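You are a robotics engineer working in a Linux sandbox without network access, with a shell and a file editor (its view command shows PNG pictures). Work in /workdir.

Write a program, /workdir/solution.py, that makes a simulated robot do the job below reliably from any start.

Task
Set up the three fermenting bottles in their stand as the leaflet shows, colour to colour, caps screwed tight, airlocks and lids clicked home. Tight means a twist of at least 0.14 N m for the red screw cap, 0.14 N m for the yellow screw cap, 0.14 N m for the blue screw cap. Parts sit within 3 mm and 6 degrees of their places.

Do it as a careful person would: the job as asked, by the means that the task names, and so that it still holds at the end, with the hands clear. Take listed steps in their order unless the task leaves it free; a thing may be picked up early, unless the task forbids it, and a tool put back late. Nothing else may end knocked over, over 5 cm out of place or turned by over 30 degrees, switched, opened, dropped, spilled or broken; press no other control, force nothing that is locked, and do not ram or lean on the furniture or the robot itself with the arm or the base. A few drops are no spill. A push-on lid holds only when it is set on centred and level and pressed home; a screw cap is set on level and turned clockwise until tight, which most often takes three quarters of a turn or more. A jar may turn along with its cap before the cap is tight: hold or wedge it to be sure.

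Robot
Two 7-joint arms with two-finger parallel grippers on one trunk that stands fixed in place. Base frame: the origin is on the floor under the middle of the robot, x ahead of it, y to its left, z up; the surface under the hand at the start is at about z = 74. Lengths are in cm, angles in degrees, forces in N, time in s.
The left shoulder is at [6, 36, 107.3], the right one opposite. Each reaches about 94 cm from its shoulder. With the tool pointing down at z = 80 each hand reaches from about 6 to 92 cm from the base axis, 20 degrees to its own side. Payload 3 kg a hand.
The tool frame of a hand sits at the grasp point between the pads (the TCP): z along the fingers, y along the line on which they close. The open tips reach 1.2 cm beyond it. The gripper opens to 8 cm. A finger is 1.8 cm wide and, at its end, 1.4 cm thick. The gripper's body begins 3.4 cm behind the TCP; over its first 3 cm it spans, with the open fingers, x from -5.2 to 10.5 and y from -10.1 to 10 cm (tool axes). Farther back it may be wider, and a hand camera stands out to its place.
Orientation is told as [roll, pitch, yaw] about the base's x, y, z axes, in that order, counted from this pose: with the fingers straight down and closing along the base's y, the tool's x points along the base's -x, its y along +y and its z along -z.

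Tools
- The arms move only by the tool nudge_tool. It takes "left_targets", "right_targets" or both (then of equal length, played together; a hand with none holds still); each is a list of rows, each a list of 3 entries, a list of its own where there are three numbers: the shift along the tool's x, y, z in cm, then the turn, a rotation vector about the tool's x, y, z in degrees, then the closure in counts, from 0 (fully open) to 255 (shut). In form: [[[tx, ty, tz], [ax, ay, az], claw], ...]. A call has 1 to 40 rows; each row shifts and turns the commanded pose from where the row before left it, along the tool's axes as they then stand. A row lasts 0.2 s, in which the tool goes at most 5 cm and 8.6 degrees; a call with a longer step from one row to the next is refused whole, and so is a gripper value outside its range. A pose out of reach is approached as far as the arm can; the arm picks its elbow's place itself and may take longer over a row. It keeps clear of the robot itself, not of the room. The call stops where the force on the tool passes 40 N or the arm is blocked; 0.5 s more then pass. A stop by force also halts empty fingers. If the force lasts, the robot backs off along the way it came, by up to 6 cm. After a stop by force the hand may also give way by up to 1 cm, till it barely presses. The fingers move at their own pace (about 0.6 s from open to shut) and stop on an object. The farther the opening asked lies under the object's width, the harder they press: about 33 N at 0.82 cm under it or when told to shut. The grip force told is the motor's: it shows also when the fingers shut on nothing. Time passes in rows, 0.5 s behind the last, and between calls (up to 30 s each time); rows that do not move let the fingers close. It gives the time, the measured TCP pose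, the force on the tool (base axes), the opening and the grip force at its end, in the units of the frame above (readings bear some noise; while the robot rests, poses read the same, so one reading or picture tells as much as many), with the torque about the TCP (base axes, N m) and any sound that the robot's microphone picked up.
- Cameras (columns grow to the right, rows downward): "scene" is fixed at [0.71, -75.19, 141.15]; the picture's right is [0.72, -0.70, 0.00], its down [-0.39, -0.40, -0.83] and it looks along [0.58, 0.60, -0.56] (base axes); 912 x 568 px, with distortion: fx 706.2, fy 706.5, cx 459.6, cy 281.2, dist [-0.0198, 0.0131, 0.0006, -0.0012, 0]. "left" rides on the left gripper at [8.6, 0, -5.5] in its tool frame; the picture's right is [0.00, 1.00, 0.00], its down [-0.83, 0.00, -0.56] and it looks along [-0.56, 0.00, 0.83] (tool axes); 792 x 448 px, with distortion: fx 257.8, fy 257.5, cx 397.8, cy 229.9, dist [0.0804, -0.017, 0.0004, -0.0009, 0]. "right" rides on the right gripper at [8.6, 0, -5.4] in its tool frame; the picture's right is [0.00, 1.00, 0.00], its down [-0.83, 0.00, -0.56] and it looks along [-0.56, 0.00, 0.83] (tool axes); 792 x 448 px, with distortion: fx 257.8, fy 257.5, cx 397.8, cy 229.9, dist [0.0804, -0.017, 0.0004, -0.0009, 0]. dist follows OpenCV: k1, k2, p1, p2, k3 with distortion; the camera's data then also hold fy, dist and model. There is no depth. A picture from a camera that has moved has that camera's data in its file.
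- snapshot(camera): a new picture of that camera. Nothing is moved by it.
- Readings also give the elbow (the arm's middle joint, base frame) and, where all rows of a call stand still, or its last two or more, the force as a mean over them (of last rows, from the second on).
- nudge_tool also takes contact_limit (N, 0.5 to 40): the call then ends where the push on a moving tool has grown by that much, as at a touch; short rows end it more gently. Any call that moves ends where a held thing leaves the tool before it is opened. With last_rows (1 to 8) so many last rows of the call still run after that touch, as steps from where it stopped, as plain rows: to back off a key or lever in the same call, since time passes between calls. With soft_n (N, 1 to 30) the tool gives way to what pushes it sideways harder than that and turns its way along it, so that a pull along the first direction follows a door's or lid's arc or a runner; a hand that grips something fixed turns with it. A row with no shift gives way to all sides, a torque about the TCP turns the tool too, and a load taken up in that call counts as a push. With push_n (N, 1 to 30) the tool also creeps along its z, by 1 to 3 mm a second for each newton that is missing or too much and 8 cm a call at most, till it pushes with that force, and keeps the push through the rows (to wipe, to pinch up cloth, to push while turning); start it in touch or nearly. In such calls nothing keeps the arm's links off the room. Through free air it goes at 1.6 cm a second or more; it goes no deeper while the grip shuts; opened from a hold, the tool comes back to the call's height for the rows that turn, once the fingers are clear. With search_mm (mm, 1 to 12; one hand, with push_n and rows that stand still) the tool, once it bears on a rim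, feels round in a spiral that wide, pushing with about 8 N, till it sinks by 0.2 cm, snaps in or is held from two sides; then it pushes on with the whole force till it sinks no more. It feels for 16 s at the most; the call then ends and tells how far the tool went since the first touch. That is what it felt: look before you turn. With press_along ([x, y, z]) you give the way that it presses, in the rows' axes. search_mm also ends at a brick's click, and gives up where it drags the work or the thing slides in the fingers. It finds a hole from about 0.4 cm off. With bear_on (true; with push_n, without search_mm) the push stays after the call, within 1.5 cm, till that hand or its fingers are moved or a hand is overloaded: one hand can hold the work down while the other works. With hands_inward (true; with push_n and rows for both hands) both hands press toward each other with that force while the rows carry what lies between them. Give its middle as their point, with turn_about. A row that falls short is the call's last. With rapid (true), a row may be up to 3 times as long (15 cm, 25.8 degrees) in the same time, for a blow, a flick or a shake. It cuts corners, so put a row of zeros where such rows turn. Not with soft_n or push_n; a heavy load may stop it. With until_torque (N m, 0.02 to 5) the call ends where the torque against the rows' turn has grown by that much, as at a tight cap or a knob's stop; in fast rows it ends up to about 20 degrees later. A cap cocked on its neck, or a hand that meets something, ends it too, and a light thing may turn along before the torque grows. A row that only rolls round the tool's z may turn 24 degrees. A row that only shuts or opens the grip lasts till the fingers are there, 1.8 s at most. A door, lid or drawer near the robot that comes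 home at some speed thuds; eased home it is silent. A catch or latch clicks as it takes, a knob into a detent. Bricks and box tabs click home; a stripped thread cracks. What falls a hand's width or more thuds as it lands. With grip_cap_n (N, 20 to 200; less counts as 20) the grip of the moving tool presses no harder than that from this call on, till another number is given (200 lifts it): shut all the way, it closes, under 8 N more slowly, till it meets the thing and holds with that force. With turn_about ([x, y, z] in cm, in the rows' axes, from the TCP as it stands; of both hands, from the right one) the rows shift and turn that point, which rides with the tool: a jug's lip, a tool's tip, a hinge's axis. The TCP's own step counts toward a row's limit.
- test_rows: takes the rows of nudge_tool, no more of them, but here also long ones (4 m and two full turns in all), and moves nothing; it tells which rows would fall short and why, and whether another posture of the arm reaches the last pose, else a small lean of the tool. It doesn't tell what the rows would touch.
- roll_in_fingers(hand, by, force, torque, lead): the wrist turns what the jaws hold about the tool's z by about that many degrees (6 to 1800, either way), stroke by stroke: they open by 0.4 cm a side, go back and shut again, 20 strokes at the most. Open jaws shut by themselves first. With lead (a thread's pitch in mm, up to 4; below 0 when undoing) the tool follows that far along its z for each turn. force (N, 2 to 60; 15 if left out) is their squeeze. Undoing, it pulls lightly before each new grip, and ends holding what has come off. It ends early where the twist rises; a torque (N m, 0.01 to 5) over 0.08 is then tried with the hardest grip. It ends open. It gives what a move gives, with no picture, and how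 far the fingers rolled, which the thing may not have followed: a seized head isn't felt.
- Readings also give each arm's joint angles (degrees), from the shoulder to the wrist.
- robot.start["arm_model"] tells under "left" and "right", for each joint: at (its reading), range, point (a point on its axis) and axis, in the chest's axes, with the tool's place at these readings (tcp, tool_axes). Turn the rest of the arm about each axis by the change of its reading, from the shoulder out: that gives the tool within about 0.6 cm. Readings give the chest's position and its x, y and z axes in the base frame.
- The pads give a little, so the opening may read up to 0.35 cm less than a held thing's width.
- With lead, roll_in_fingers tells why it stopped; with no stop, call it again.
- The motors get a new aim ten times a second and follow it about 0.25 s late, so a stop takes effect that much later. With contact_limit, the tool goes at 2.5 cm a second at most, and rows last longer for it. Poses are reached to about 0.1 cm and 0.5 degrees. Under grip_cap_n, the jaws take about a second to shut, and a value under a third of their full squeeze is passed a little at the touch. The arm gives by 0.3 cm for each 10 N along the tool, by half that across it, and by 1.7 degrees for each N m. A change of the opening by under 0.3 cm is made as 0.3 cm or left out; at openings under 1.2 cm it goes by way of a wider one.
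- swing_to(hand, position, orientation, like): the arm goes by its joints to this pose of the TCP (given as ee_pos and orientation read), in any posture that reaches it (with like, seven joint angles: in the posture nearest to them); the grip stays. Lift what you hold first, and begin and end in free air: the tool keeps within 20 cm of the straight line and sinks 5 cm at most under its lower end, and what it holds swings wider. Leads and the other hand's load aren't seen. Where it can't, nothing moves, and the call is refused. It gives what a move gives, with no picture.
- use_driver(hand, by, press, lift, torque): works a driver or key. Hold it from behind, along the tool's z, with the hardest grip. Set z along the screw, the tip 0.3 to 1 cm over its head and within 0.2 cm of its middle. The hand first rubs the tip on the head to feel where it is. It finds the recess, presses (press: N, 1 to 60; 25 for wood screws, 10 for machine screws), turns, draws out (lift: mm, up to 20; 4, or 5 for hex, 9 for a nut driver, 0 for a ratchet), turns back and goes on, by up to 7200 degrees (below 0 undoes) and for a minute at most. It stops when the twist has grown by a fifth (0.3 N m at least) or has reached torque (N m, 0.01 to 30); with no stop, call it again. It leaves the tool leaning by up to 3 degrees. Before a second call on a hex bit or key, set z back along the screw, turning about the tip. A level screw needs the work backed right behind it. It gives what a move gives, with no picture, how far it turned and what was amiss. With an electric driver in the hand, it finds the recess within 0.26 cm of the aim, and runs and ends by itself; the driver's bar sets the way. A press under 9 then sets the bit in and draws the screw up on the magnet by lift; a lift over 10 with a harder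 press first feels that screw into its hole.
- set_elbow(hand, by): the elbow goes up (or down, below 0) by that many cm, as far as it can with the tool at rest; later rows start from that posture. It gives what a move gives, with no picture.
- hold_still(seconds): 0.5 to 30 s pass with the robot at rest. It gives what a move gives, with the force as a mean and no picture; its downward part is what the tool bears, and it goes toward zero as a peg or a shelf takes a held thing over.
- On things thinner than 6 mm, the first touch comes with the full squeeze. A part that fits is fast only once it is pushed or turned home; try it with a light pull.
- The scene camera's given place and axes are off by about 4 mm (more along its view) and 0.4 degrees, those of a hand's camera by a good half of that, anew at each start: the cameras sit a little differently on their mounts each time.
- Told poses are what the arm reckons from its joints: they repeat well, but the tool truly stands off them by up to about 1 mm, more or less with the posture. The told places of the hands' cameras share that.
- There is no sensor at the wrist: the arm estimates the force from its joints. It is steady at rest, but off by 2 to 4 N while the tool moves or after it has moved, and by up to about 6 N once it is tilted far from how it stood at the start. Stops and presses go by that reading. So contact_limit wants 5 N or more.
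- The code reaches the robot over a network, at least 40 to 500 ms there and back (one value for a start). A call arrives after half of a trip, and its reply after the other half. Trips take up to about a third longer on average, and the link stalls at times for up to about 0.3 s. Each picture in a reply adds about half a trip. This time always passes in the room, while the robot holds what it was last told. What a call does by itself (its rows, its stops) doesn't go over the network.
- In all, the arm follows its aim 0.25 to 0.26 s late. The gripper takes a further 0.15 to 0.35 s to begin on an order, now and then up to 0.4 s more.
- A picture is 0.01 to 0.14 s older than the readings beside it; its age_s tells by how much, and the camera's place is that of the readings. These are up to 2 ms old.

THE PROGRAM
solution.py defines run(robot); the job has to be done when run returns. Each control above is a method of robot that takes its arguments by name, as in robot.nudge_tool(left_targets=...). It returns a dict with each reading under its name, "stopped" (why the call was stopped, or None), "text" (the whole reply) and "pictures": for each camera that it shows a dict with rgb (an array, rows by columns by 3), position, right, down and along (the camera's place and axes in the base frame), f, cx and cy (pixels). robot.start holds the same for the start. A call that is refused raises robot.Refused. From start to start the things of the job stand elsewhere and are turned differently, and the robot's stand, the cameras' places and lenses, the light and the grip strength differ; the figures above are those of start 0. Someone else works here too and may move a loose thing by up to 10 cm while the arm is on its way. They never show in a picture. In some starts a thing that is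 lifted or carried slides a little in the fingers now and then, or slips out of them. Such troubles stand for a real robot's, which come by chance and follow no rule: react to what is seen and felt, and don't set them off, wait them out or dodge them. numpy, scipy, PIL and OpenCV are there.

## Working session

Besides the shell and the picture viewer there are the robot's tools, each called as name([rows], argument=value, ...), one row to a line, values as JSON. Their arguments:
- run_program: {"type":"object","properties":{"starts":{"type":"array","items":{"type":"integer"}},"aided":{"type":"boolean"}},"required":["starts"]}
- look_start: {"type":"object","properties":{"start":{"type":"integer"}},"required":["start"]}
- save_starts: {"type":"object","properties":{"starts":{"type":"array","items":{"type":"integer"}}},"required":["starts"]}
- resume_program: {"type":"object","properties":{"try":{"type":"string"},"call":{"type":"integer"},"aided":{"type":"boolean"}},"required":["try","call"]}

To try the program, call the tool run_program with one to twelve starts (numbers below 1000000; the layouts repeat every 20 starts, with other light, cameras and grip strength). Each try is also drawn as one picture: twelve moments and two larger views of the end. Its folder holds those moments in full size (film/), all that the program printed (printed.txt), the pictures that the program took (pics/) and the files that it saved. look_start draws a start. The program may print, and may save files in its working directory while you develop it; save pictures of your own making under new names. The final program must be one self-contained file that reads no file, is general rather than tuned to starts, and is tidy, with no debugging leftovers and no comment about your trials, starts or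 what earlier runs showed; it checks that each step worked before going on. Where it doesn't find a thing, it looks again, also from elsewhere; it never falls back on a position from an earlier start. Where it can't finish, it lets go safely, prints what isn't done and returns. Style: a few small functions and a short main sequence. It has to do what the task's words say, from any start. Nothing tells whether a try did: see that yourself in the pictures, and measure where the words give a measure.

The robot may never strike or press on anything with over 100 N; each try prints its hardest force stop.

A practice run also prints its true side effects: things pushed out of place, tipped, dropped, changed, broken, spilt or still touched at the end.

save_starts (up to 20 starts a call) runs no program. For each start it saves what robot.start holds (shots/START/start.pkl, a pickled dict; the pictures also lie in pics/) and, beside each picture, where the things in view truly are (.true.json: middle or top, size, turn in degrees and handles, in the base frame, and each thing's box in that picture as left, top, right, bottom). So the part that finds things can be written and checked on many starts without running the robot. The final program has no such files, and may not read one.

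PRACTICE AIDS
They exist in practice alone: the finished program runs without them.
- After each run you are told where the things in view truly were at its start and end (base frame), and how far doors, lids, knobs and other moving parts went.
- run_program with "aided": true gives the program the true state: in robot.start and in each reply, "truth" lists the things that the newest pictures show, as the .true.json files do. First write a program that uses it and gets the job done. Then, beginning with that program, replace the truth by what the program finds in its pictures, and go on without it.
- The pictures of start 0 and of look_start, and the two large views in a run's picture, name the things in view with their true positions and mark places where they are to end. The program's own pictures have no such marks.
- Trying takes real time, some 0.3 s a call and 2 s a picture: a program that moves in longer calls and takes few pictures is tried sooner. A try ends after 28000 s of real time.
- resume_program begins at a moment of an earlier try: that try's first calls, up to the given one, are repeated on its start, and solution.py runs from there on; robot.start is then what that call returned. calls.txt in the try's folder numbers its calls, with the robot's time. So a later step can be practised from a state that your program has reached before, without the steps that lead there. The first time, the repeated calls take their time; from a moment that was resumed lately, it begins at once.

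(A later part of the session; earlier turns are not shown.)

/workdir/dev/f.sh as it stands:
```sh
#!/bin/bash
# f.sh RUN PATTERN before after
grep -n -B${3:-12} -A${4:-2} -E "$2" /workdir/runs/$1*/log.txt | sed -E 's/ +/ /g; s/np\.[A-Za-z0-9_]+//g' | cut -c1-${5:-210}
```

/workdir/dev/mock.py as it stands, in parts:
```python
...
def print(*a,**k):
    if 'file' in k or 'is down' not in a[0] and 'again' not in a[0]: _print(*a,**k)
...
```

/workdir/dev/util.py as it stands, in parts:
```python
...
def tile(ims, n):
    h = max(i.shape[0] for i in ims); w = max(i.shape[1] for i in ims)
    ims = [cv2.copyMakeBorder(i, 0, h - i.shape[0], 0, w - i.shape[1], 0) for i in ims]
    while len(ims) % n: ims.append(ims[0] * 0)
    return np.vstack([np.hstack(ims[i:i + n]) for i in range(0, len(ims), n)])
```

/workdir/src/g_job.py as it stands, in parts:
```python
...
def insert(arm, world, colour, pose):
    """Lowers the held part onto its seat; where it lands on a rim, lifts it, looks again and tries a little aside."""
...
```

run_program(starts=[162,164,165,166,168,170,171,172,173,177,178,154])

```text
start 162: the program ran to its end; ended at 1851 s after 947 calls; force stops 0; side effects: none; picture: runs/029_start162/film.png
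truly, at the start (base frame, cm): bottle stand middle [60.8, 3.7, 75.5], turned -179.0 degrees; red brew bottle middle [68.1, 35.8, 80.3], turned -154.0 degrees; red neck ring middle [47.5, 22.9, 74.5], turned -156.0 degrees; airlock bell middle [64.2, 17.0, 75.5], turned -120.0 degrees; yellow brew bottle middle [84.1, 30.9, 80.3], turned -28.0 degrees; yellow neck ring middle [48.0, -8.6, 74.5], turned 15.0 degrees; airlock bell middle [69.2, -6.6, 75.5], turned -95.0 degrees; blue brew bottle middle [67.5, 24.7, 80.3], turned 86.0 degrees; blue neck ring middle [53.9, 14.2, 74.5], turned 110.0 degrees; airlock bell middle [54.5, -39.0, 75.5], turned -175.0 degrees; red screw cap middle [67.5, -11.7, 75.1], turned -67.0 degrees; red airlock middle [75.2, -24.3, 75.5], turned 156.0 degrees; red vented lid middle [69.1, -50.4, 75.0], turned -69.0 degrees; yellow screw cap middle [51.3, 39.2, 75.1], turned 52.0 degrees; yellow airlock middle [54.8, -21.5, 75.5], turned -132.0 degrees; yellow vented lid middle [62.5, -23.1, 75.0], turned 159.0 degrees
truly, at the end (base frame, cm): bottle stand middle [60.9, 3.7, 75.5], turned -179.0 degrees; red brew bottle middle [69.1, 3.8, 81.3], turned -62.0 degrees; red neck ring middle [69.0, 3.8, 85.2], turned -131.0 degrees; airlock bell middle [61.2, 3.7, 91.6], turned -140.0 degrees; yellow brew bottle middle [61.1, 3.8, 81.3], turned -56.0 degrees; yellow neck ring middle [61.1, 3.7, 85.2], turned 94.0 degrees; blue brew bottle middle [53.1, 3.6, 81.3], turned 167.0 degrees; blue neck ring middle [53.1, 3.6, 85.2], turned 179.0 degrees; red screw cap middle [69.1, 3.8, 87.4], turned -164.0 degrees; red airlock middle [69.1, 3.8, 89.8], turned 71.0 degrees; red vented lid middle [69.1, 3.8, 92.6], turned 12.0 degrees; yellow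 screw cap middle [61.1, 3.8, 87.4], turned 158.0 degrees; yellow airlock middle [61.1, 3.8, 89.8], turned -82.0 degrees; yellow vented lid middle [61.1, 3.8, 92.6], turned -161.0 degrees; blue screw cap middle [53.1, 3.6, 87.4], turned -141.0 degrees; blue airlock middle [53.1, 3.6, 89.8], turned -100.0 degrees
the yellow cap slipped out of the fingers; looking again
the yellow cap does not rest as it seemed to; looking again
the yellow cap is down, with a twist of 0.22 N m
the red cap is down, with a twist of 0.33 N m
the blue cap is down, with a twist of 0.32 N m
the yellow airlock slipped out of the fingers; looking again

start 164: the program ran to its end; ended at 1374 s after 754 calls; force stops 0; side effects: none; picture: runs/029_start164/film.png
truly, at the start (base frame, cm): bottle stand middle [54.7, -7.4, 75.5], turned -147.0 degrees; red brew bottle middle [73.8, 38.1, 80.3], turned -133.0 degrees; red neck ring middle [61.1, 15.1, 74.5], turned -111.0 degrees; airlock bell middle [55.9, -24.2, 75.5], turned 126.0 degrees; yellow brew bottle middle [73.0, 28.9, 80.3], turned 131.0 degrees; yellow neck ring middle [41.2, 8.7, 74.5], turned -132.0 degrees; airlock bell middle [54.6, -40.3, 75.5], turned 13.0 degrees; blue brew bottle middle [54.1, 29.0, 80.3], turned 138.0 degrees; blue neck ring middle [53.2, 7.5, 74.5], turned -103.0 degrees; airlock bell middle [49.2, -22.2, 75.5], turned -88.0 degrees; red screw cap middle [41.3, 35.3, 75.1], turned -67.0 degrees; red airlock middle [67.3, -49.8, 75.5], turned 82.0 degrees; red vented lid middle [43.8, -32.2, 75.0], turned -100.0 degrees; yellow screw cap middle [65.3, 41.3, 75.1], turned -80.0 degrees; yellow airlock middle [72.0, -36.9, 75.5], turned 94.0 degrees; yellow vented lid middle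 [44.2, -41.0, 75.0], turned 122.0 degrees
truly, at the end (base frame, cm): bottle stand middle [54.7, -7.5, 75.5], turned -147.0 degrees; red brew bottle middle [61.6, -3.2, 81.3], turned -141.0 degrees; red neck ring middle [61.6, -3.2, 85.2], turned -111.0 degrees; yellow brew bottle middle [54.8, -7.5, 81.3], turned 167.0 degrees; yellow neck ring middle [54.8, -7.5, 85.2], turned -97.0 degrees; airlock bell middle [54.8, -7.5, 91.6], turned 63.0 degrees; blue brew bottle middle [48.1, -11.8, 81.3], turned 140.0 degrees; blue neck ring middle [48.1, -11.8, 85.2], turned -101.0 degrees; airlock bell middle [48.1, -11.8, 91.6], turned 11.0 degrees; red screw cap middle [61.6, -3.2, 87.4], turned 77.0 degrees; red airlock middle [61.6, -3.2, 89.8], turned 97.0 degrees; red vented lid middle [61.6, -3.2, 92.6], turned -40.0 degrees; yellow screw cap middle [54.8, -7.5, 87.4], turned 57.0 degrees; yellow airlock middle [54.8, -7.5, 89.8], turned 140.0 degrees; yellow vented lid middle [54.8, -7.5, 92.6], turned -158.0 degrees; blue screw cap middle [48.1, -11.8, 87.4], turned -35.0 degrees
the yellow cap is down, with a twist of 0.18 N m
the red cap is down, with a twist of 0.28 N m
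the blue cap is down, with a twist of 0.29 N m

start 165: the program ran to its end; ended at 1657 s after 888 calls; force stops 0; side effects: none; picture: runs/029_start165/film.png
truly, at the start (base frame, cm): bottle stand middle [40.1, -15.0, 75.5], turned 117.0 degrees; red brew bottle middle [54.9, -22.1, 80.3], turned -23.0 degrees; red neck ring middle [58.1, 11.5, 74.5], turned -42.0 degrees; airlock bell middle [35.2, -64.9, 75.5], turned -105.0 degrees; yellow brew bottle middle [69.0, 16.8, 80.3], turned -21.0 degrees; yellow neck ring middle [54.5, -12.6, 74.5], turned -140.0 degrees; airlock bell middle [50.5, -54.0, 75.5], turned 145.0 degrees; blue brew bottle middle [55.5, -3.1, 80.3], turned -173.0 degrees; blue neck ring middle [49.9, 13.5, 74.5], turned 50.0 degrees; airlock bell middle [38.7, -32.4, 75.5], turned -31.0 degrees; red screw cap middle [42.7, 11.2, 75.1], turned 125.0 degrees; red airlock middle [68.2, -65.4, 75.5], turned 118.0 degrees; red vented lid middle [47.0, -34.5, 75.0], turned 180.0 degrees; yellow screw cap middle [40.5, 17.7, 75.1], turned 94.0 degrees; yellow airlock middle [60.2, -70.7, 75.5], turned -115.0 degrees; yellow vented lid middle [35.5, -47.8, 75.0], turned -60.0 degrees
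truly, at the end (base frame, cm): bottle stand middle [40.2, -15.1, 75.5], turned 117.0 degrees; red brew bottle middle [44.0, -22.1, 81.3], turned 37.0 degrees; red neck ring middle [44.0, -22.1, 85.2], turned 40.0 degrees; yellow brew bottle middle [40.2, -15.1, 81.3], turned -6.0 degrees; yellow neck ring middle [40.3, -15.1, 85.2], turned -135.0 degrees; blue brew bottle middle [36.6, -7.9, 81.3], turned -162.0 degrees; blue neck ring middle [36.6, -8.0, 85.2], turned 140.0 degrees; airlock bell middle [36.7, -7.9, 91.6], turned 139.0 degrees; red screw cap middle [44.0, -22.1, 87.4], turned 67.0 degrees; red airlock middle [44.0, -22.1, 89.8], turned -60.0 degrees; red vented lid middle [44.0, -22.1, 92.6], turned -140.0 degrees; yellow screw cap middle [40.2, -15.1, 87.4], turned -165.0 degrees; yellow airlock middle [40.2, -15.1, 89.8], turned -21.0 degrees; yellow vented lid middle [40.2, -15.1, 92.6], turned 30.0 degrees; blue screw cap middle [36.6, -7.9, 87.4], turned 15.0 degrees; blue airlock middle [36.6, -7.9, 89.8], turned 48.0 degrees
the fingers missed the red ring; looking again
the yellow cap does not go in; looking again
the yellow cap is down, with a twist of 0.29 N m
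the red cap is down, with a twist of 0.27 N m
the blue cap is down, with a twist of 0.18 N m

start 166: the program ran to its end; ended at 1540 s after 793 calls; force stops 0; side effects: none; picture: runs/029_start166/film.png
truly, at the start (base frame, cm): bottle stand middle [59.2, 4.4, 75.5], turned 3.0 degrees; red brew bottle middle [71.0, 22.5, 80.3], turned -128.0 degrees; red neck ring middle [59.7, 29.2, 74.5], turned 59.0 degrees; airlock bell middle [69.1, -12.6, 75.5], turned 30.0 degrees; yellow brew bottle middle [55.6, 37.6, 80.3], turned 22.0 degrees; yellow neck ring middle [43.3, -11.1, 74.5], turned 38.0 degrees; airlock bell middle [65.7, -32.3, 75.5], turned 170.0 degrees; blue brew bottle middle [48.8, 28.3, 80.3], turned -104.0 degrees; blue neck ring middle [74.3, 35.1, 74.5], turned 74.0 degrees; airlock bell middle [63.8, -5.1, 75.5], turned -139.0 degrees; red screw cap middle [45.9, 21.0, 75.1], turned -119.0 degrees; red airlock middle [79.2, -51.5, 75.5], turned -170.0 degrees; red vented lid middle [52.2, -17.0, 75.0], turned -10.0 degrees; yellow screw cap middle [51.8, 14.4, 75.1], turned 5.0 degrees; yellow airlock middle [70.1, -6.4, 75.5], turned -36.0 degrees; yellow vented lid middle [63.4, -54.5, 75.0], turned -120.0 degrees
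truly, at the end (base frame, cm): bottle stand middle [59.3, 4.5, 75.5], turned 3.0 degrees; red brew bottle middle [51.2, 4.1, 81.3], turned -23.0 degrees; red neck ring middle [51.2, 4.0, 85.2], turned 165.0 degrees; yellow brew bottle middle [59.3, 4.6, 81.3], turned 33.0 degrees; yellow neck ring middle [59.3, 4.6, 85.2], turned 170.0 degrees; blue brew bottle middle [67.3, 4.9, 81.3], turned 27.0 degrees; blue neck ring middle [67.3, 4.8, 85.2], turned -124.0 degrees; red screw cap middle [51.2, 4.1, 87.4], turned 85.0 degrees; red airlock middle [51.2, 4.1, 89.8], turned 112.0 degrees; red vented lid middle [51.2, 4.1, 92.6], turned 60.0 degrees; yellow screw cap middle [59.3, 4.6, 87.4], turned 166.0 degrees; yellow airlock middle [59.3, 4.6, 89.8], turned -90.0 degrees; yellow vented lid middle [59.3, 4.6, 92.6], turned -60.0 degrees; blue screw cap middle [67.3, 4.9, 87.4], turned 139.0 degrees; blue airlock middle [67.3, 4.9, 89.8], turned 59.0 degrees; blue vented lid middle [67.3, 4.9, 92.6], turned 155.0 degrees
the yellow cap is down, with a twist of 0.31 N m
the red cap is down, with a twist of 0.18 N m
the blue cap is down, with a twist of 0.19 N m

start 168: the program ran to its end; ended at 1637 s after 950 calls; force stops 0; side effects: none; picture: runs/029_start168/film.png
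truly, at the start (base frame, cm): bottle stand middle [61.6, -9.7, 75.5], turned -90.0 degrees; red brew bottle middle [60.9, 20.3, 80.3], turned 3.0 degrees; red neck ring middle [68.9, 16.0, 74.5], turned -134.0 degrees; airlock bell middle [47.0, -37.9, 75.5], turned -150.0 degrees; yellow brew bottle middle [86.8, 15.8, 80.3], turned 76.0 degrees; yellow neck ring middle [80.4, 32.8, 74.5], turned 42.0 degrees; airlock bell middle [54.7, -29.3, 75.5], turned -136.0 degrees; blue brew bottle middle [70.8, 0.5, 80.3], turned 97.0 degrees; blue neck ring middle [83.6, 24.8, 74.5], turned -47.0 degrees; airlock bell middle [54.4, -33.2, 75.5], turned -9.0 degrees; red screw cap middle [47.1, -1.2, 75.1], turned -65.0 degrees; red airlock middle [62.8, -59.9, 75.5], turned 33.0 degrees; red vented lid middle [54.5, -43.3, 75.0], turned -49.0 degrees; yellow screw cap middle [55.5, 8.0, 75.1], turned -64.0 degrees; yellow airlock middle [48.2, -16.5, 75.5], turned -57.0 degrees; yellow vented lid middle [46.1, -24.6, 75.0], turned 168.0 degrees
truly, at the end (base frame, cm): bottle stand middle [61.6, -9.7, 75.5], turned -90.0 degrees; red brew bottle middle [61.6, -1.6, 81.3], turned -55.0 degrees; red neck ring middle [61.6, -1.6, 85.2], turned 168.0 degrees; airlock bell middle [61.7, -9.7, 91.6], turned -86.0 degrees; yellow brew bottle middle [61.7, -9.6, 81.3], turned 65.0 degrees; yellow neck ring middle [61.7, -9.6, 85.2], turned 41.0 degrees; airlock bell middle [61.6, -1.6, 91.6], turned -136.0 degrees; blue brew bottle middle [61.6, -17.8, 81.3], turned -170.0 degrees; blue neck ring middle [61.6, -17.7, 85.2], turned -1.0 degrees; airlock bell middle [61.6, -17.8, 91.6], turned 21.0 degrees; red screw cap middle [61.6, -1.6, 87.4], turned 127.0 degrees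; red airlock middle [61.6, -1.6, 89.8], turned 85.0 degrees; red vented lid middle [61.6, -1.6, 92.6], turned 32.0 degrees; yellow screw cap middle [61.7, -9.6, 87.4], turned -174.0 degrees; yellow airlock middle [61.7, -9.6, 89.8], turned -41.0 degrees; yellow vented lid middle [61.7, -9.6, 92.6], turned 158.0 degrees
the yellow bottle is not where it was; looking again
the yellow cap is down, with a twist of 0.31 N m
the red cap is down, with a twist of 0.29 N m
the blue cap is down, with a twist of 0.18 N m
the blue airlock slipped out of the fingers; looking again

start 170: the program ran to its end; ended at 1182 s after 738 calls; force stops 0; side effects: none; picture: runs/029_start170/film.png
truly, at the start (base frame, cm): bottle stand middle [61.3, 4.3, 75.5], turned -177.0 degrees; red brew bottle middle [82.3, 30.7, 80.3], turned 63.0 degrees; red neck ring middle [71.1, 33.7, 74.5], turned 73.0 degrees; airlock bell middle [55.0, -12.8, 75.5], turned -44.0 degrees; yellow brew bottle middle [68.3, 19.3, 80.3], turned 84.0 degrees; yellow neck ring middle [59.9, 21.0, 74.5], turned -54.0 degrees; airlock bell middle [52.7, -7.1, 75.5], turned 41.0 degrees; blue brew bottle middle [50.7, 24.5, 80.3], turned 106.0 degrees; blue neck ring middle [64.2, 40.4, 74.5], turned -166.0 degrees; airlock bell middle [47.5, -19.0, 75.5], turned -95.0 degrees; red screw cap middle [63.7, 28.4, 75.1], turned -100.0 degrees; red airlock middle [47.0, -25.5, 75.5], turned 144.0 degrees; red vented lid middle [60.1, -34.5, 75.0], turned -178.0 degrees; yellow screw cap middle [55.7, 13.9, 75.1], turned 14.0 degrees; yellow airlock middle [63.6, -44.9, 75.5], turned 86.0 degrees; yellow vented lid middle [79.1, -42.3, 75.0], turned 109.0 degrees
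truly, at the end (base frame, cm): bottle stand middle [61.3, 4.3, 75.5], turned -177.0 degrees; red brew bottle middle [69.4, 4.8, 81.3], turned 42.0 degrees; red neck ring middle [69.3, 4.8, 85.2], turned 139.0 degrees; airlock bell middle [69.4, 4.7, 91.6], turned -23.0 degrees; yellow brew bottle middle [61.4, 4.3, 81.3], turned 109.0 degrees; yellow neck ring middle [61.4, 4.2, 85.2], turned -69.0 degrees; airlock bell middle [53.3, 3.8, 91.6], turned 90.0 degrees; blue brew bottle middle [53.4, 3.8, 81.3], turned 118.0 degrees; blue neck ring middle [53.3, 3.8, 85.2], turned -85.0 degrees; airlock bell middle [61.4, 4.3, 91.6], turned -66.0 degrees; red screw cap middle [69.4, 4.8, 87.4], turned 137.0 degrees; red airlock middle [69.4, 4.8, 89.8], turned -80.0 degrees; red vented lid middle [69.4, 4.8, 92.6], turned -48.0 degrees; yellow screw cap middle [61.4, 4.3, 87.4], turned -94.0 degrees; yellow airlock middle [61.4, 4.3, 89.8], turned -91.0 degrees; yellow vented lid middle [61.4, 4.3, 92.6], turned 158.0 degrees
the yellow cap is down, with a twist of 0.26 N m
the red cap is down, with a twist of 0.28 N m
the blue cap is down, with a twist of 0.29 N m

start 171: the program ran to its end; ended at 1436 s after 792 calls; force stops 0; side effects: none; picture: runs/029_start171/film.png
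truly, at the start (base frame, cm): bottle stand middle [60.7, -3.9, 75.5], turned -140.0 degrees; red brew bottle middle [52.6, 15.5, 80.3], turned -178.0 degrees; red neck ring middle [74.7, 42.9, 74.5], turned 20.0 degrees; airlock bell middle [53.4, -26.7, 75.5], turned 44.0 degrees; yellow brew bottle middle [58.9, 40.1, 80.3], turned 103.0 degrees; yellow neck ring middle [60.6, 14.3, 74.5], turned 60.0 degrees; airlock bell middle [50.2, -20.1, 75.5], turned -78.0 degrees; blue brew bottle middle [84.7, 35.7, 80.3], turned -26.0 degrees; blue neck ring middle [70.1, 20.5, 74.5], turned -146.0 degrees; airlock bell middle [72.1, -18.7, 75.5], turned -15.0 degrees; red screw cap middle [53.0, 27.9, 75.1], turned 179.0 degrees; red airlock middle [53.1, -39.2, 75.5], turned -156.0 degrees; red vented lid middle [63.6, -35.9, 75.0], turned -61.0 degrees; yellow screw cap middle [48.6, 37.3, 75.1], turned -65.0 degrees; yellow airlock middle [51.7, -32.0, 75.5], turned -176.0 degrees; yellow vented lid middle [65.3, -19.5, 75.0], turned 27.0 degrees
truly, at the end (base frame, cm): bottle stand middle [60.7, -3.9, 75.5], turned -140.0 degrees; red brew bottle middle [66.9, 1.3, 81.3], turned -126.0 degrees; red neck ring middle [67.0, 1.2, 85.2], turned 54.0 degrees; yellow brew bottle middle [60.7, -3.9, 81.3], turned 114.0 degrees; yellow neck ring middle [60.7, -4.0, 85.2], turned 112.0 degrees; blue brew bottle middle [54.7, -9.0, 81.3], turned -84.0 degrees; blue neck ring middle [54.6, -9.1, 85.2], turned -109.0 degrees; airlock bell middle [60.7, -4.1, 91.6], turned 24.0 degrees; red screw cap middle [66.9, 1.3, 87.4], turned -10.0 degrees; red airlock middle [66.9, 1.3, 89.8], turned 61.0 degrees; red vented lid middle [66.9, 1.3, 92.6], turned 0.0 degrees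; yellow screw cap middle [60.7, -3.9, 87.4], turned 96.0 degrees; yellow airlock middle [60.7, -3.9, 89.8], turned -69.0 degrees; yellow vented lid middle [60.7, -3.9, 92.6], turned 117.0 degrees; blue screw cap middle [54.7, -9.0, 87.4], turned -54.0 degrees; blue airlock middle [54.7, -9.0, 89.8], turned -82.0 degrees
the yellow cap is down, with a twist of 0.17 N m
the red cap is down, with a twist of 0.19 N m
the blue cap is down, with a twist of 0.19 N m

start 172: the program ran to its end; ended at 1374 s after 811 calls; force stops 0; side effects: none; picture: runs/029_start172/film.png
truly, at the start (base frame, cm): bottle stand middle [52.9, -2.9, 75.5], turned -175.0 degrees; red brew bottle middle [58.0, 8.7, 80.3], turned 81.0 degrees; red neck ring middle [43.6, 42.2, 74.5], turned 104.0 degrees; airlock bell middle [53.5, -25.6, 75.5], turned 166.0 degrees; yellow brew bottle middle [64.6, 33.4, 80.3], turned -70.0 degrees; yellow neck ring middle [42.9, 34.0, 74.5], turned -102.0 degrees; airlock bell middle [44.9, -35.1, 75.5], turned -50.0 degrees; blue brew bottle middle [62.0, 23.9, 80.3], turned 162.0 degrees; blue neck ring middle [48.5, 20.1, 74.5], turned 3.0 degrees; airlock bell middle [49.8, -37.2, 75.5], turned 140.0 degrees; red screw cap middle [65.4, 13.8, 75.1], turned 76.0 degrees; red airlock middle [79.9, -40.3, 75.5], turned -159.0 degrees; red vented lid middle [47.7, -12.9, 75.0], turned -159.0 degrees; yellow screw cap middle [54.3, 34.4, 75.1], turned -167.0 degrees; yellow airlock middle [57.7, -47.2, 75.5], turned -173.0 degrees; yellow vented lid middle [76.9, -33.5, 75.0], turned 177.0 degrees
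truly, at the end (base frame, cm): bottle stand middle [52.9, -3.0, 75.5], turned -176.0 degrees; red brew bottle middle [60.8, -2.5, 81.3], turned 101.0 degrees; red neck ring middle [60.8, -2.5, 85.2], turned 144.0 degrees; yellow brew bottle middle [53.0, -3.0, 81.3], turned -66.0 degrees; yellow neck ring middle [52.9, -3.0, 85.2], turned -67.0 degrees; airlock bell middle [45.0, -3.6, 91.6], turned 40.0 degrees; blue brew bottle middle [45.0, -3.5, 81.3], turned -178.0 degrees; blue neck ring middle [45.0, -3.5, 85.2], turned 31.0 degrees; red screw cap middle [60.8, -2.5, 87.4], turned -53.0 degrees; red airlock middle [60.8, -2.5, 89.8], turned 73.0 degrees; red vented lid middle [60.8, -2.5, 92.6], turned -8.0 degrees; yellow screw cap middle [53.0, -3.0, 87.4], turned 39.0 degrees; yellow vented lid middle [53.0, -3.0, 92.6], turned 176.0 degrees; blue screw cap middle [45.0, -3.5, 87.4], turned 26.0 degrees; blue airlock middle [45.0, -3.5, 89.8], turned -90.0 degrees; blue vented lid middle [45.0, -3.5, 92.6], turned -31.0 degrees
the yellow cap is down, with a twist of 0.23 N m
the red cap is down, with a twist of 0.18 N m
the blue cap is not where it was; looking again
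the blue cap is down, with a twist of 0.28 N m

start 173: the program ran to its end; ended at 1468 s after 803 calls; force stops 0; side effects: none; picture: runs/029_start173/film.png
truly, at the start (base frame, cm): bottle stand middle [46.3, -12.4, 75.5], turned -36.0 degrees; red brew bottle middle [47.6, 22.6, 80.3], turned 94.0 degrees; red neck ring middle [48.7, 35.3, 74.5], turned 89.0 degrees; airlock bell middle [70.3, -47.7, 75.5], turned -9.0 degrees; yellow brew bottle middle [64.9, 36.6, 80.3], turned -164.0 degrees; yellow neck ring middle [56.5, 10.8, 74.5], turned 134.0 degrees; airlock bell middle [54.2, -33.2, 75.5], turned -129.0 degrees; blue brew bottle middle [68.5, 21.7, 80.3], turned 49.0 degrees; blue neck ring middle [58.9, 20.3, 74.5], turned -99.0 degrees; airlock bell middle [62.5, -5.9, 75.5], turned 74.0 degrees; red screw cap middle [50.9, 29.0, 75.1], turned -89.0 degrees; red airlock middle [57.5, -42.5, 75.5], turned 66.0 degrees; red vented lid middle [47.9, -33.7, 75.0], turned -83.0 degrees; yellow screw cap middle [38.7, 15.8, 75.1], turned 106.0 degrees; yellow airlock middle [49.7, -45.3, 75.5], turned 42.0 degrees; yellow vented lid middle [43.4, -27.5, 75.0], turned 152.0 degrees
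truly, at the end (base frame, cm): bottle stand middle [46.4, -12.5, 75.5], turned -36.0 degrees; red brew bottle middle [40.1, -7.7, 81.3], turned 131.0 degrees; red neck ring middle [40.1, -7.7, 85.2], turned 129.0 degrees; airlock bell middle [46.5, -12.4, 91.6], turned 61.0 degrees; yellow brew bottle middle [46.5, -12.5, 81.3], turned -164.0 degrees; yellow neck ring middle [46.5, -12.5, 85.2], turned 155.0 degrees; airlock bell middle [40.1, -7.7, 91.6], turned -50.0 degrees; blue brew bottle middle [52.9, -17.3, 81.3], turned 61.0 degrees; blue neck ring middle [53.0, -17.3, 85.2], turned -47.0 degrees; airlock bell middle [53.0, -17.3, 91.6], turned 4.0 degrees; red screw cap middle [40.1, -7.7, 87.4], turned 106.0 degrees; red airlock middle [40.1, -7.7, 89.8], turned 81.0 degrees; red vented lid middle [40.1, -7.7, 92.6], turned 7.0 degrees; yellow screw cap middle [46.5, -12.5, 87.4], turned -14.0 degrees; yellow airlock middle [46.5, -12.5, 89.8], turned -79.0 degrees; yellow vented lid middle [46.5, -12.5, 92.6], turned -178.0 degrees
the yellow cap is down, with a twist of 0.30 N m
the red cap is down, with a twist of 0.29 N m
the blue cap is down, with a twist of 0.26 N m
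something is in the way of the red airlock; looking again

start 177: the program ran to its end; ended at 1711 s after 939 calls; force stops 0; side effects: none; picture: runs/029_start177/film.png
truly, at the start (base frame, cm): bottle stand middle [46.7, -20.2, 75.5], turned -91.0 degrees; red brew bottle middle [63.0, 7.8, 80.3], turned -140.0 degrees; red neck ring middle [33.5, -12.3, 74.5], turned 122.0 degrees; airlock bell middle [56.0, -32.9, 75.5], turned -111.0 degrees; yellow brew bottle middle [67.9, 20.7, 80.3], turned -6.0 degrees; yellow neck ring middle [56.1, -26.7, 74.5], turned 115.0 degrees; airlock bell middle [50.4, -55.6, 75.5], turned -15.0 degrees; blue brew bottle middle [40.1, 3.4, 80.3], turned -1.0 degrees; blue neck ring middle [53.9, 0.8, 74.5], turned 29.0 degrees; airlock bell middle [50.6, -48.0, 75.5], turned 153.0 degrees; red screw cap middle [54.9, 10.7, 75.1], turned 143.0 degrees; red airlock middle [48.1, -41.5, 75.5], turned -116.0 degrees; red vented lid middle [37.5, -19.9, 75.0], turned 123.0 degrees; yellow screw cap middle [49.2, 18.9, 75.1], turned -53.0 degrees; yellow airlock middle [66.5, -67.3, 75.5], turned 23.0 degrees; yellow vented lid middle [32.7, -60.3, 75.0], turned -26.0 degrees
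truly, at the end (base frame, cm): bottle stand middle [46.8, -20.4, 75.5], turned -91.0 degrees; red brew bottle middle [47.0, -12.4, 81.3], turned -172.0 degrees; red neck ring middle [47.1, -12.4, 85.2], turned 65.0 degrees; airlock bell middle [46.7, -28.4, 91.6], turned -61.0 degrees; yellow brew bottle middle [46.9, -20.3, 81.3], turned -5.0 degrees; yellow neck ring middle [46.8, -20.3, 85.2], turned -147.0 degrees; airlock bell middle [46.8, -20.4, 91.6], turned 65.0 degrees; blue brew bottle middle [46.7, -28.4, 81.3], turned 39.0 degrees; blue neck ring middle [46.7, -28.4, 85.2], turned 137.0 degrees; red screw cap middle [47.0, -12.4, 87.4], turned -13.0 degrees; red airlock middle [47.0, -12.4, 89.8], turned 49.0 degrees; red vented lid middle [47.0, -12.4, 92.6], turned -47.0 degrees; yellow screw cap middle [46.9, -20.3, 87.4], turned 138.0 degrees; yellow airlock middle [46.9, -20.3, 89.8], turned -11.0 degrees; yellow vented lid middle [46.9, -20.3, 92.6], turned 54.0 degrees; blue screw cap middle [46.7, -28.4, 87.4], turned -14.0 degrees
the yellow cap is down, with a twist of 0.35 N m
the red cap is down, with a twist of 0.26 N m
the blue cap is down, with a twist of 0.25 N m
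the yellow airlock slipped out of the fingers; looking again
no hand could grasp the yellow airlock; looking again

start 178: the program ran to its end; ended at 1511 s after 854 calls; force stops 0; side effects: none; picture: runs/029_start178/film.png
truly, at the start (base frame, cm): bottle stand middle [55.7, 5.4, 75.5], turned -89.0 degrees; red brew bottle middle [71.9, 27.5, 80.3], turned 10.0 degrees; red neck ring middle [65.3, 12.1, 74.5], turned -77.0 degrees; airlock bell middle [73.6, -44.4, 75.5], turned -30.0 degrees; yellow brew bottle middle [43.3, 38.3, 80.3], turned -55.0 degrees; yellow neck ring middle [44.6, 29.6, 74.5], turned -33.0 degrees; airlock bell middle [68.0, -22.2, 75.5], turned 166.0 degrees; blue brew bottle middle [67.5, 39.8, 80.3], turned -179.0 degrees; blue neck ring middle [57.3, 39.6, 74.5], turned 158.0 degrees; airlock bell middle [42.4, -6.5, 75.5], turned 85.0 degrees; red screw cap middle [42.9, 8.9, 75.1], turned -79.0 degrees; red airlock middle [75.7, -28.6, 75.5], turned 85.0 degrees; red vented lid middle [52.7, -48.2, 75.0], turned -73.0 degrees; yellow screw cap middle [57.4, 32.0, 75.1], turned 45.0 degrees; yellow airlock middle [44.3, -17.3, 75.5], turned 113.0 degrees; yellow vented lid middle [55.1, -15.1, 75.0], turned 60.0 degrees
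truly, at the end (base frame, cm): bottle stand middle [55.7, 5.4, 75.5], turned -89.0 degrees; red brew bottle middle [55.5, 13.5, 81.3], turned 54.0 degrees; red neck ring middle [55.5, 13.5, 85.2], turned -84.0 degrees; airlock bell middle [55.8, 5.6, 91.6], turned 108.0 degrees; yellow brew bottle middle [55.8, 5.5, 81.3], turned -63.0 degrees; yellow neck ring middle [55.7, 5.4, 85.2], turned 53.0 degrees; airlock bell middle [56.0, -2.5, 91.6], turned -175.0 degrees; blue brew bottle middle [56.0, -2.6, 81.3], turned -157.0 degrees; blue neck ring middle [55.9, -2.6, 85.2], turned 172.0 degrees; airlock bell middle [55.6, 13.5, 91.6], turned 33.0 degrees; red screw cap middle [55.5, 13.5, 87.4], turned -116.0 degrees; red airlock middle [55.5, 13.5, 89.8], turned 83.0 degrees; red vented lid middle [55.5, 13.5, 92.6], turned 57.0 degrees; yellow screw cap middle [55.8, 5.5, 87.4], turned -133.0 degrees; yellow airlock middle [55.8, 5.5, 89.8], turned -40.0 degrees; yellow vented lid middle [55.8, 5.5, 92.6], turned 90.0 degrees
the yellow bottle is not on its seat; looking again
the yellow cap is down, with a twist of 0.28 N m
the red cap is down, with a twist of 0.30 N m
the blue cap is down, with a twist of 0.21 N m
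the white bell is not where it was; looking again

start 154: the program ran to its end; ended at 1545 s after 898 calls; force stops 0; side effects: none; picture: runs/029_start154/film.png
truly, at the start (base frame, cm): bottle stand middle [49.6, -11.4, 75.5], turned 102.0 degrees; red brew bottle middle [58.0, 16.3, 80.3], turned 165.0 degrees; red neck ring middle [39.0, 11.0, 74.5], turned -156.0 degrees; airlock bell middle [45.0, -29.1, 75.5], turned 24.0 degrees; yellow brew bottle middle [36.7, 28.8, 80.3], turned -178.0 degrees; yellow neck ring middle [36.6, -19.9, 74.5], turned 35.0 degrees; airlock bell middle [69.6, -36.2, 75.5], turned 96.0 degrees; blue brew bottle middle [71.5, 23.8, 80.3], turned -56.0 degrees; blue neck ring middle [51.2, 7.7, 74.5], turned -116.0 degrees; airlock bell middle [43.9, -49.6, 75.5], turned 129.0 degrees; red screw cap middle [60.7, 3.0, 75.1], turned -88.0 degrees; red airlock middle [49.7, -44.0, 75.5], turned -2.0 degrees; red vented lid middle [39.1, -55.8, 75.0], turned -157.0 degrees; yellow screw cap middle [36.4, -8.5, 75.1], turned -81.0 degrees; yellow airlock middle [54.6, -36.6, 75.5], turned 151.0 degrees; yellow vented lid middle [38.7, -39.5, 75.0], turned 51.0 degrees
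truly, at the end (base frame, cm): bottle stand middle [49.7, -11.5, 75.5], turned 102.0 degrees; red brew bottle middle [51.5, -19.3, 81.3], turned 169.0 degrees; red neck ring middle [51.4, -19.3, 85.2], turned -131.0 degrees; airlock bell middle [51.6, -19.3, 91.6], turned 150.0 degrees; yellow brew bottle middle [49.6, -11.6, 81.3], turned 150.0 degrees; yellow neck ring middle [49.6, -11.6, 85.2], turned 62.0 degrees; airlock bell middle [48.0, -3.6, 91.6], turned 116.0 degrees; blue brew bottle middle [48.1, -3.7, 81.3], turned -35.0 degrees; blue neck ring middle [48.0, -3.7, 85.2], turned -8.0 degrees; airlock bell middle [49.7, -11.6, 91.6], turned -142.0 degrees; red screw cap middle [51.5, -19.3, 87.4], turned 47.0 degrees; red airlock middle [51.5, -19.3, 89.8], turned -58.0 degrees; red vented lid middle [51.5, -19.3, 92.6], turned -57.0 degrees; yellow screw cap middle [49.6, -11.6, 87.4], turned 175.0 degrees; yellow airlock middle [49.6, -11.6, 89.8], turned -17.0 degrees; yellow vented lid middle [49.6, -11.6, 92.6], turned 119.0 degrees
the fingers missed the yellow ring; looking again
the blue ring slipped out of the fingers; looking again
the yellow cap is down, with a twist of 0.32 N m
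the red cap is down, with a twist of 0.30 N m
the blue cap is down, with a twist of 0.30 N m
```

```bash
cd /workdir; ls runs/029_start162 runs/029_start162/film; python -c "
from PIL import Image
import glob
for f in sorted(glob.glob('runs/029_start162/film/*'))[-3:]+['runs/029_start162/film.png']: print(f,Image.open(f).size)"
```

```text
runs/029_start162:
calls.txt
data.pkl
film
film.png
log.txt
pics
printed.txt
solution.py

runs/029_start162/film:
00_0s.png
01_45s.png
02_87s.png
03_183s.png
04_288s.png
05_403s.png
06_672s.png
07_880s.png
08_1084s.png
09_1337s.png
10_1566s.png
11_1851s.png
runs/029_start162/film/09_1337s.png (640, 400)
runs/029_start162/film/10_1566s.png (640, 400)
runs/029_start162/film/11_1851s.png (640, 400)
runs/029_start162/film.png (1280, 1000)
```

View /workdir/runs/029_start162/film.png

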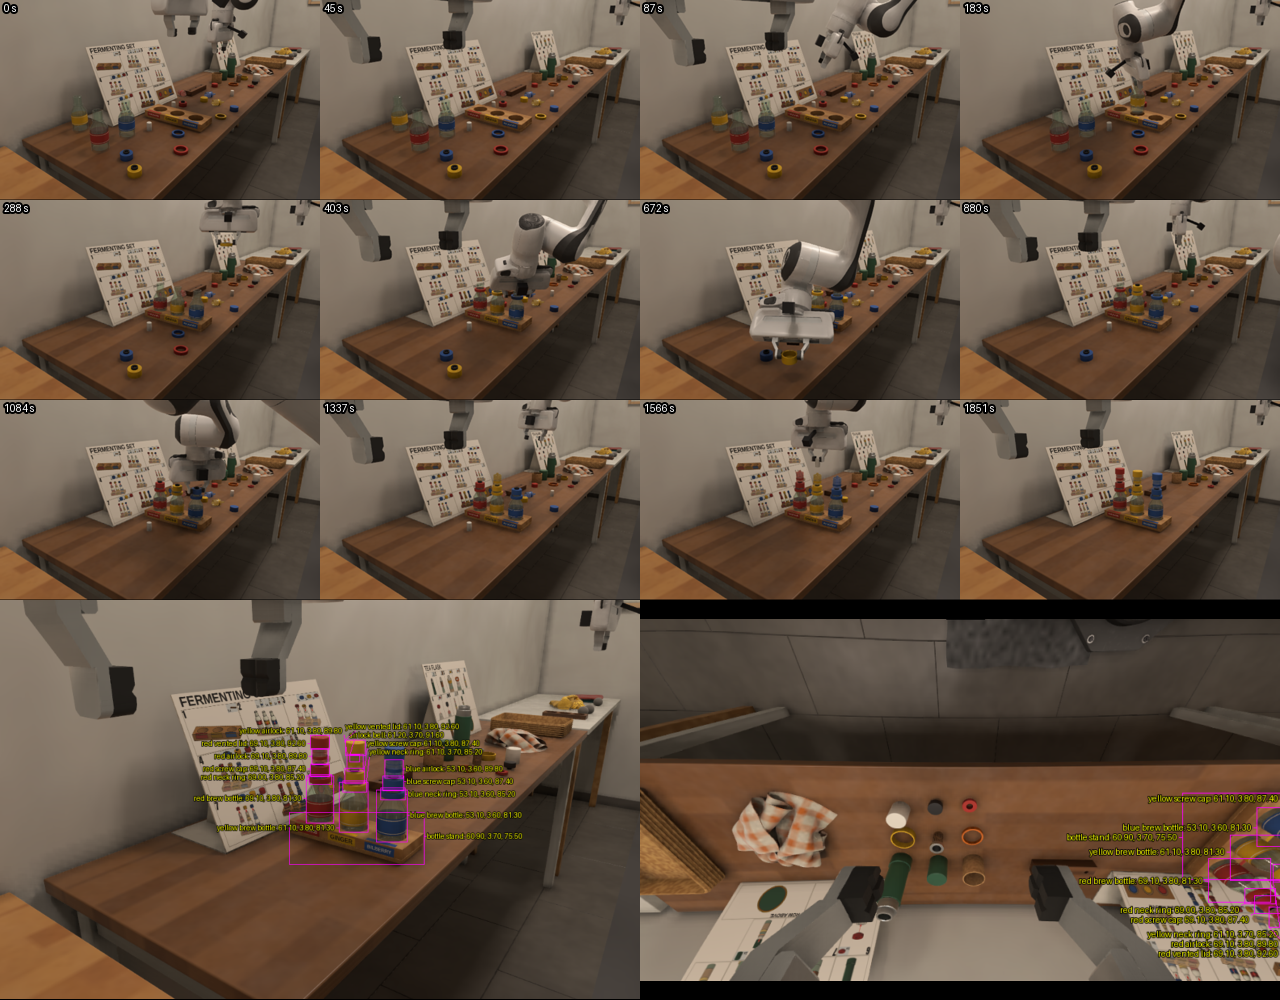

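```bash
cd /workdir; cat > dev/ends.py <<'E'
import sys,glob,cv2,numpy as np
sys.path.insert(0,'/workdir/dev')
from util import tile
ims=[]
for d in sorted(glob.glob(f'/workdir/runs/{sys.argv[1]}*')):
    im=cv2.imread(sorted(glob.glob(d+'/film/*'))[-1]); im=cv2.resize(im[60:330,120:560],None,fx=1.15,fy=1.15,interpolation=cv2.INTER_CUBIC)
    cv2.putText(im,d.split('start')[-1],(4,20),0,.7,(255,255,255),2); ims.append(im)
cv2.imwrite('/tmp/a.png',tile(ims,4))
E
python dev/ends.py 029; grep -B75 -m1 "FAILED the yellow cap does not go in" runs/029_start165/log.txt | grep -E "HELD|SEAT|FETCH|FIT|picture| c J" | sed -E 's/ +/ /g' | cut -c1-130; dev/f.sh 029_start178 "FAILED " 5 0 200; dev/f.sh 029_start173 "FAILED " 9 0 200
```

```text
 picture 52
FIT yellow cap moved [-0.02 0.07 0. ] score 1.81 axis [0. 0. 1.] [-0. -0. 1.] ?
 #277 521.6 r [ 40.57 17.8 75.44 -0.1 12.2 100. ] miss [ 0.07 0.03 -0.12] F [0.3 1.9 0.7] w 4.83 c J [ 41 50 20 94 -31 51 -22] 
 picture 53
HELD 0.88 [-0.01 -0.06 -0.08] -0.0 ?
SEAT 0.78 [ 0.01 0.01 -0.01]
 #287 537.6 r [ 40.01 -15.02 88.81 0. 12.2 79.9 ] miss [-0.03 0.03 1.18] F [-0.4 0.8 0.8] w 3.6 c J [ 17 -2 18 150 -13 41 -36] sto
 #288 538.9 r [ 40.02 -14.99 88.77 0. 12.2 79.9 ] miss [-0.02 0.06 1.14] F [ 1.4 -0.2 0. ] w 3.6 c J [ 17 -1 18 150 -13 41 -36] st
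 picture 54
HELD 0.81 [ 0.08 0.06 -0.05] -3.7 ?
SEAT 0.77 [-0.02 0. 0.04]
 #292 543.8 r [ 40.07 -15.03 88.88 0.1 8.5 79.9 ] miss [-0.02 -0.02 1.26] F [0.8 0.6 0.5] w 3.6 c J [ 17 -3 17 152 -9 37 -39] stop
 #293 545.0 r [ 40.09 -15.01 88.87 0.1 8.5 79.9 ] miss [0. 0. 1.25] F [ 1.3 -0.2 1.3] w 3.6 c J [ 17 -3 17 152 -9 37 -39] stopped 
 picture 55
HELD 0.82 [-0.11 -0.03 0.1 ] -0.1 ?
SEAT 0.8 [-0.02 -0.01 0.05]
 #297 550.0 r [ 40.09 -14.87 88.89 0.1 8.5 79.9 ] miss [0.01 0.03 1.14] F [-0.7 -0.1 0.7] w 3.6 c J [ 17 -3 17 152 -9 37 -39] stop
 #298 551.2 r [ 40.11 -14.85 88.86 0.1 8.5 79.9 ] miss [0.03 0.05 1.11] F [-1.1 1.1 0.6] w 3.59 c J [ 17 -2 17 152 -9 37 -39] stop
 picture 56
HELD 0.81 [ 0.05 -0. -0.06] -5.3 ?
SEAT 0.82 [-0. -0.01 0.05]
 #302 556.1 r [ 40.09 -15.24 88.95 -0.1 3.2 80. ] miss [0.07 0.07 1.26] F [-0.4 0.4 1.1] w 3.59 c J [ 17 -4 15 155 -3 32 -46] stop
 #303 557.4 r [ 40.04 -15.26 88.93 -0.2 3.1 80. ] miss [0.02 0.05 1.24] F [ 0.5 -0.6 0.5] w 3.59 c J [ 17 -4 15 155 -2 31 -46] sto
 picture 57
HELD 0.79 [-0. 0.01 0. ] -0.1 ?
SEAT 0.81 [-0.02 -0.02 0.03]
 #307 562.4 r [ 39.82 -14.99 88.91 -0.2 3.1 80. ] miss [-0.01 0.07 1.23] F [0.1 1.5 1.9] w 3.59 c J [ 17 -4 15 155 -2 31 -45] stop
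 #308 563.8 r [ 39.84 -15.04 88.85 -0.5 3.1 79.9 ] miss [0.01 0.02 1.17] F [2. 0. 0.3] w 3.59 c J [ 17 -4 15 155 -3 31 -45] stoppe
 picture 58
HELD 0.75 [ 0.05 -0.01 -0.03] -0.1 ?
SEAT 0.78 [-0.08 -0.03 0.04]
 #312 568.7 r [ 40.19 -15.07 88.96 -0.1 2.7 79.9 ] miss [-0.02 0.03 1.32] F [0.1 0.6 1. ] w 3.59 c J [ 17 -4 15 155 -2 31 -46] sto
 #313 569.9 r [ 40.19 -15.05 88.96 -0.1 2.7 79.9 ] miss [-0.02 0.05 1.32] F [0. 0. 0.7] w 3.59 c J [ 17 -4 15 155 -2 31 -46] stopp
 picture 59
HELD 0.79 [-0.03 0.01 0.04] -3.6 ?
SEAT 0.79 [-0.07 -0.03 0.03]
 #317 575.0 r [ 40.14 -14.6 88.96 0.1 -0.7 80. ] miss [0.06 0.07 1.27] F [-0.1 0.7 0.6] w 3.57 c J [ 18 -4 14 156 4 28 -51] stoppe
 #318 576.2 r [ 40.09 -14.65 88.95 0.1 -0.7 80. ] miss [0.01 0.02 1.26] F [-2.1 0.7 1.1] w 3.57 c J [ 18 -5 14 156 4 28 -51] stopp
 picture 60
HELD 0.8 [ 0.04 -0.01 -0.08] -3.2 ?
SEAT 0.81 [-0.07 -0.03 0.02]
 #322 581.1 r [ 39.98 -15.51 88.94 0.2 -3.7 80. ] miss [0.05 0.01 1.33] F [ 0.5 -0.1 -0.1] w 3.57 c J [ 19 -6 12 158 10 26 -57] st
 #323 582.3 r [ 40.01 -15.48 88.93 0.1 -3.7 80. ] miss [0.08 0.04 1.32] F [-0.7 -0.2 0. ] w 3.57 c J [ 19 -6 12 158 10 26 -57] sto
86- #93 156.4 l [ 55.73 5.24 92.42 0.1 20.2 -90. ] miss [0.07 0.02 0.1 ] F [ 0.7 -0.6 -2.5] w 5.27 J [ -1 29 42 107 -38 69 -31] 
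87-AFTER seat ?
88- picture 24
89-SEAT 0.94 [ 0.03 -0.03 -0.04]
90-SITS yellow bottle 0.63 0.33 [0.05 0.02 0.22] ?
91:FAILED the yellow bottle is not on its seat
--
781- #657 1175.7 l [ 32.11 64.02 109.98 0.2 0.2 -0.2 ] miss [ 0.08 0.01 -0.01] F [-1.1 0.6 -0.5] w 2.99 J [-52 -30 4 144 2 66 -49] 
782- #660 1189.2 l [ 39.8 -6.52 103.77 0. 12. -100.3 ] miss [-0.2 0.03 -0.23] F [ 0. 0.4 -2.1] w 2.99 J [-11 15 69 114 -23 71 -32] 
783- #661 1193.5 l [ 42.34 -6.46 83.26 -0.1 12.1 -100.2 ] miss [-0. 0.09 0.08] F [-1.1 -0.8 -0.5] w 2.99 J [ 6 39 48 116 -47 56 -18] 
784- picture 80
785-FIT white bell moved [ 0.03 -0.04 -0. ] score 0.86 axis [0. 0. 1.] [-0. 0. 1.] ?
786:FAILED the white bell is not where it was
587- #478 865.1 r [ 50.01 -22.93 104.01 0.1 -54.3 100.1 ] miss [-0.05 -0. 0.01] F [0.9 0.1 0.3] w 4.23 J [ -13 -5 11 136 56 76 -130] 
588- #479 868.3 r [ 53.69 -33.15 103.94 -0.3 35.9 99.6 ] miss [ 0.05 -0.06 -0.06] F [-0.4 1.3 0.4] w 4.23 J [-23 -9 37 135 -36 60 -66] 
589- #480 874.6 r [ 57.28 -43.33 103.94 0. 36.5 -120. ] miss [ 0.07 -0.08 -0.06] F [1.9 0. 0.7] w 4.23 J [-36 -5 18 133 48 54 72] 
590- #481 879.1 r [ 57.3 -43.17 81.65 -0.1 36. -119.7 ] miss [ 0.09 0.08 -0.05] F [ 1.3 -0.2 0.8] w 4.23 J [-36 24 23 133 62 30 48] 
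591- picture 59
592-FIT red airlock moved [-0.05 0.11 0. ] score 1.79 axis [-0.5 -0.87 0. ] [-0.41 -0.91 -0. ] ?
593- #483 880.7 r [ 57.29 -43.18 80.61 -0.1 36. -114.5 ] miss [ 0.06 -0. -0.09] F [1.8 1.2 1.3] w 4.23 J [-36 26 22 131 57 32 47] 
594- #484 883.4 r [ 57.3 -43.17 77.7 0. 36. -114.5 ] miss [0.07 0.01 2. ] F [ 0.1 -0.8 1.6] w 4.23 c J [-36 31 22 129 59 29 44] stopped in row 10 (right hand): the force on the tool changed by as much
595- #485 884.6 r [ 57.34 -43.19 77.66 0.3 36. -114.3 ] miss [ 0.11 -0.01 1.96] F [ 0. -0.5 1.2] w 4.23 c J [-36 31 22 129 59 29 43] stopped in row 3 (right hand): the force on the tool changed by as 
596:FAILED something is in the way of the red airlock
```

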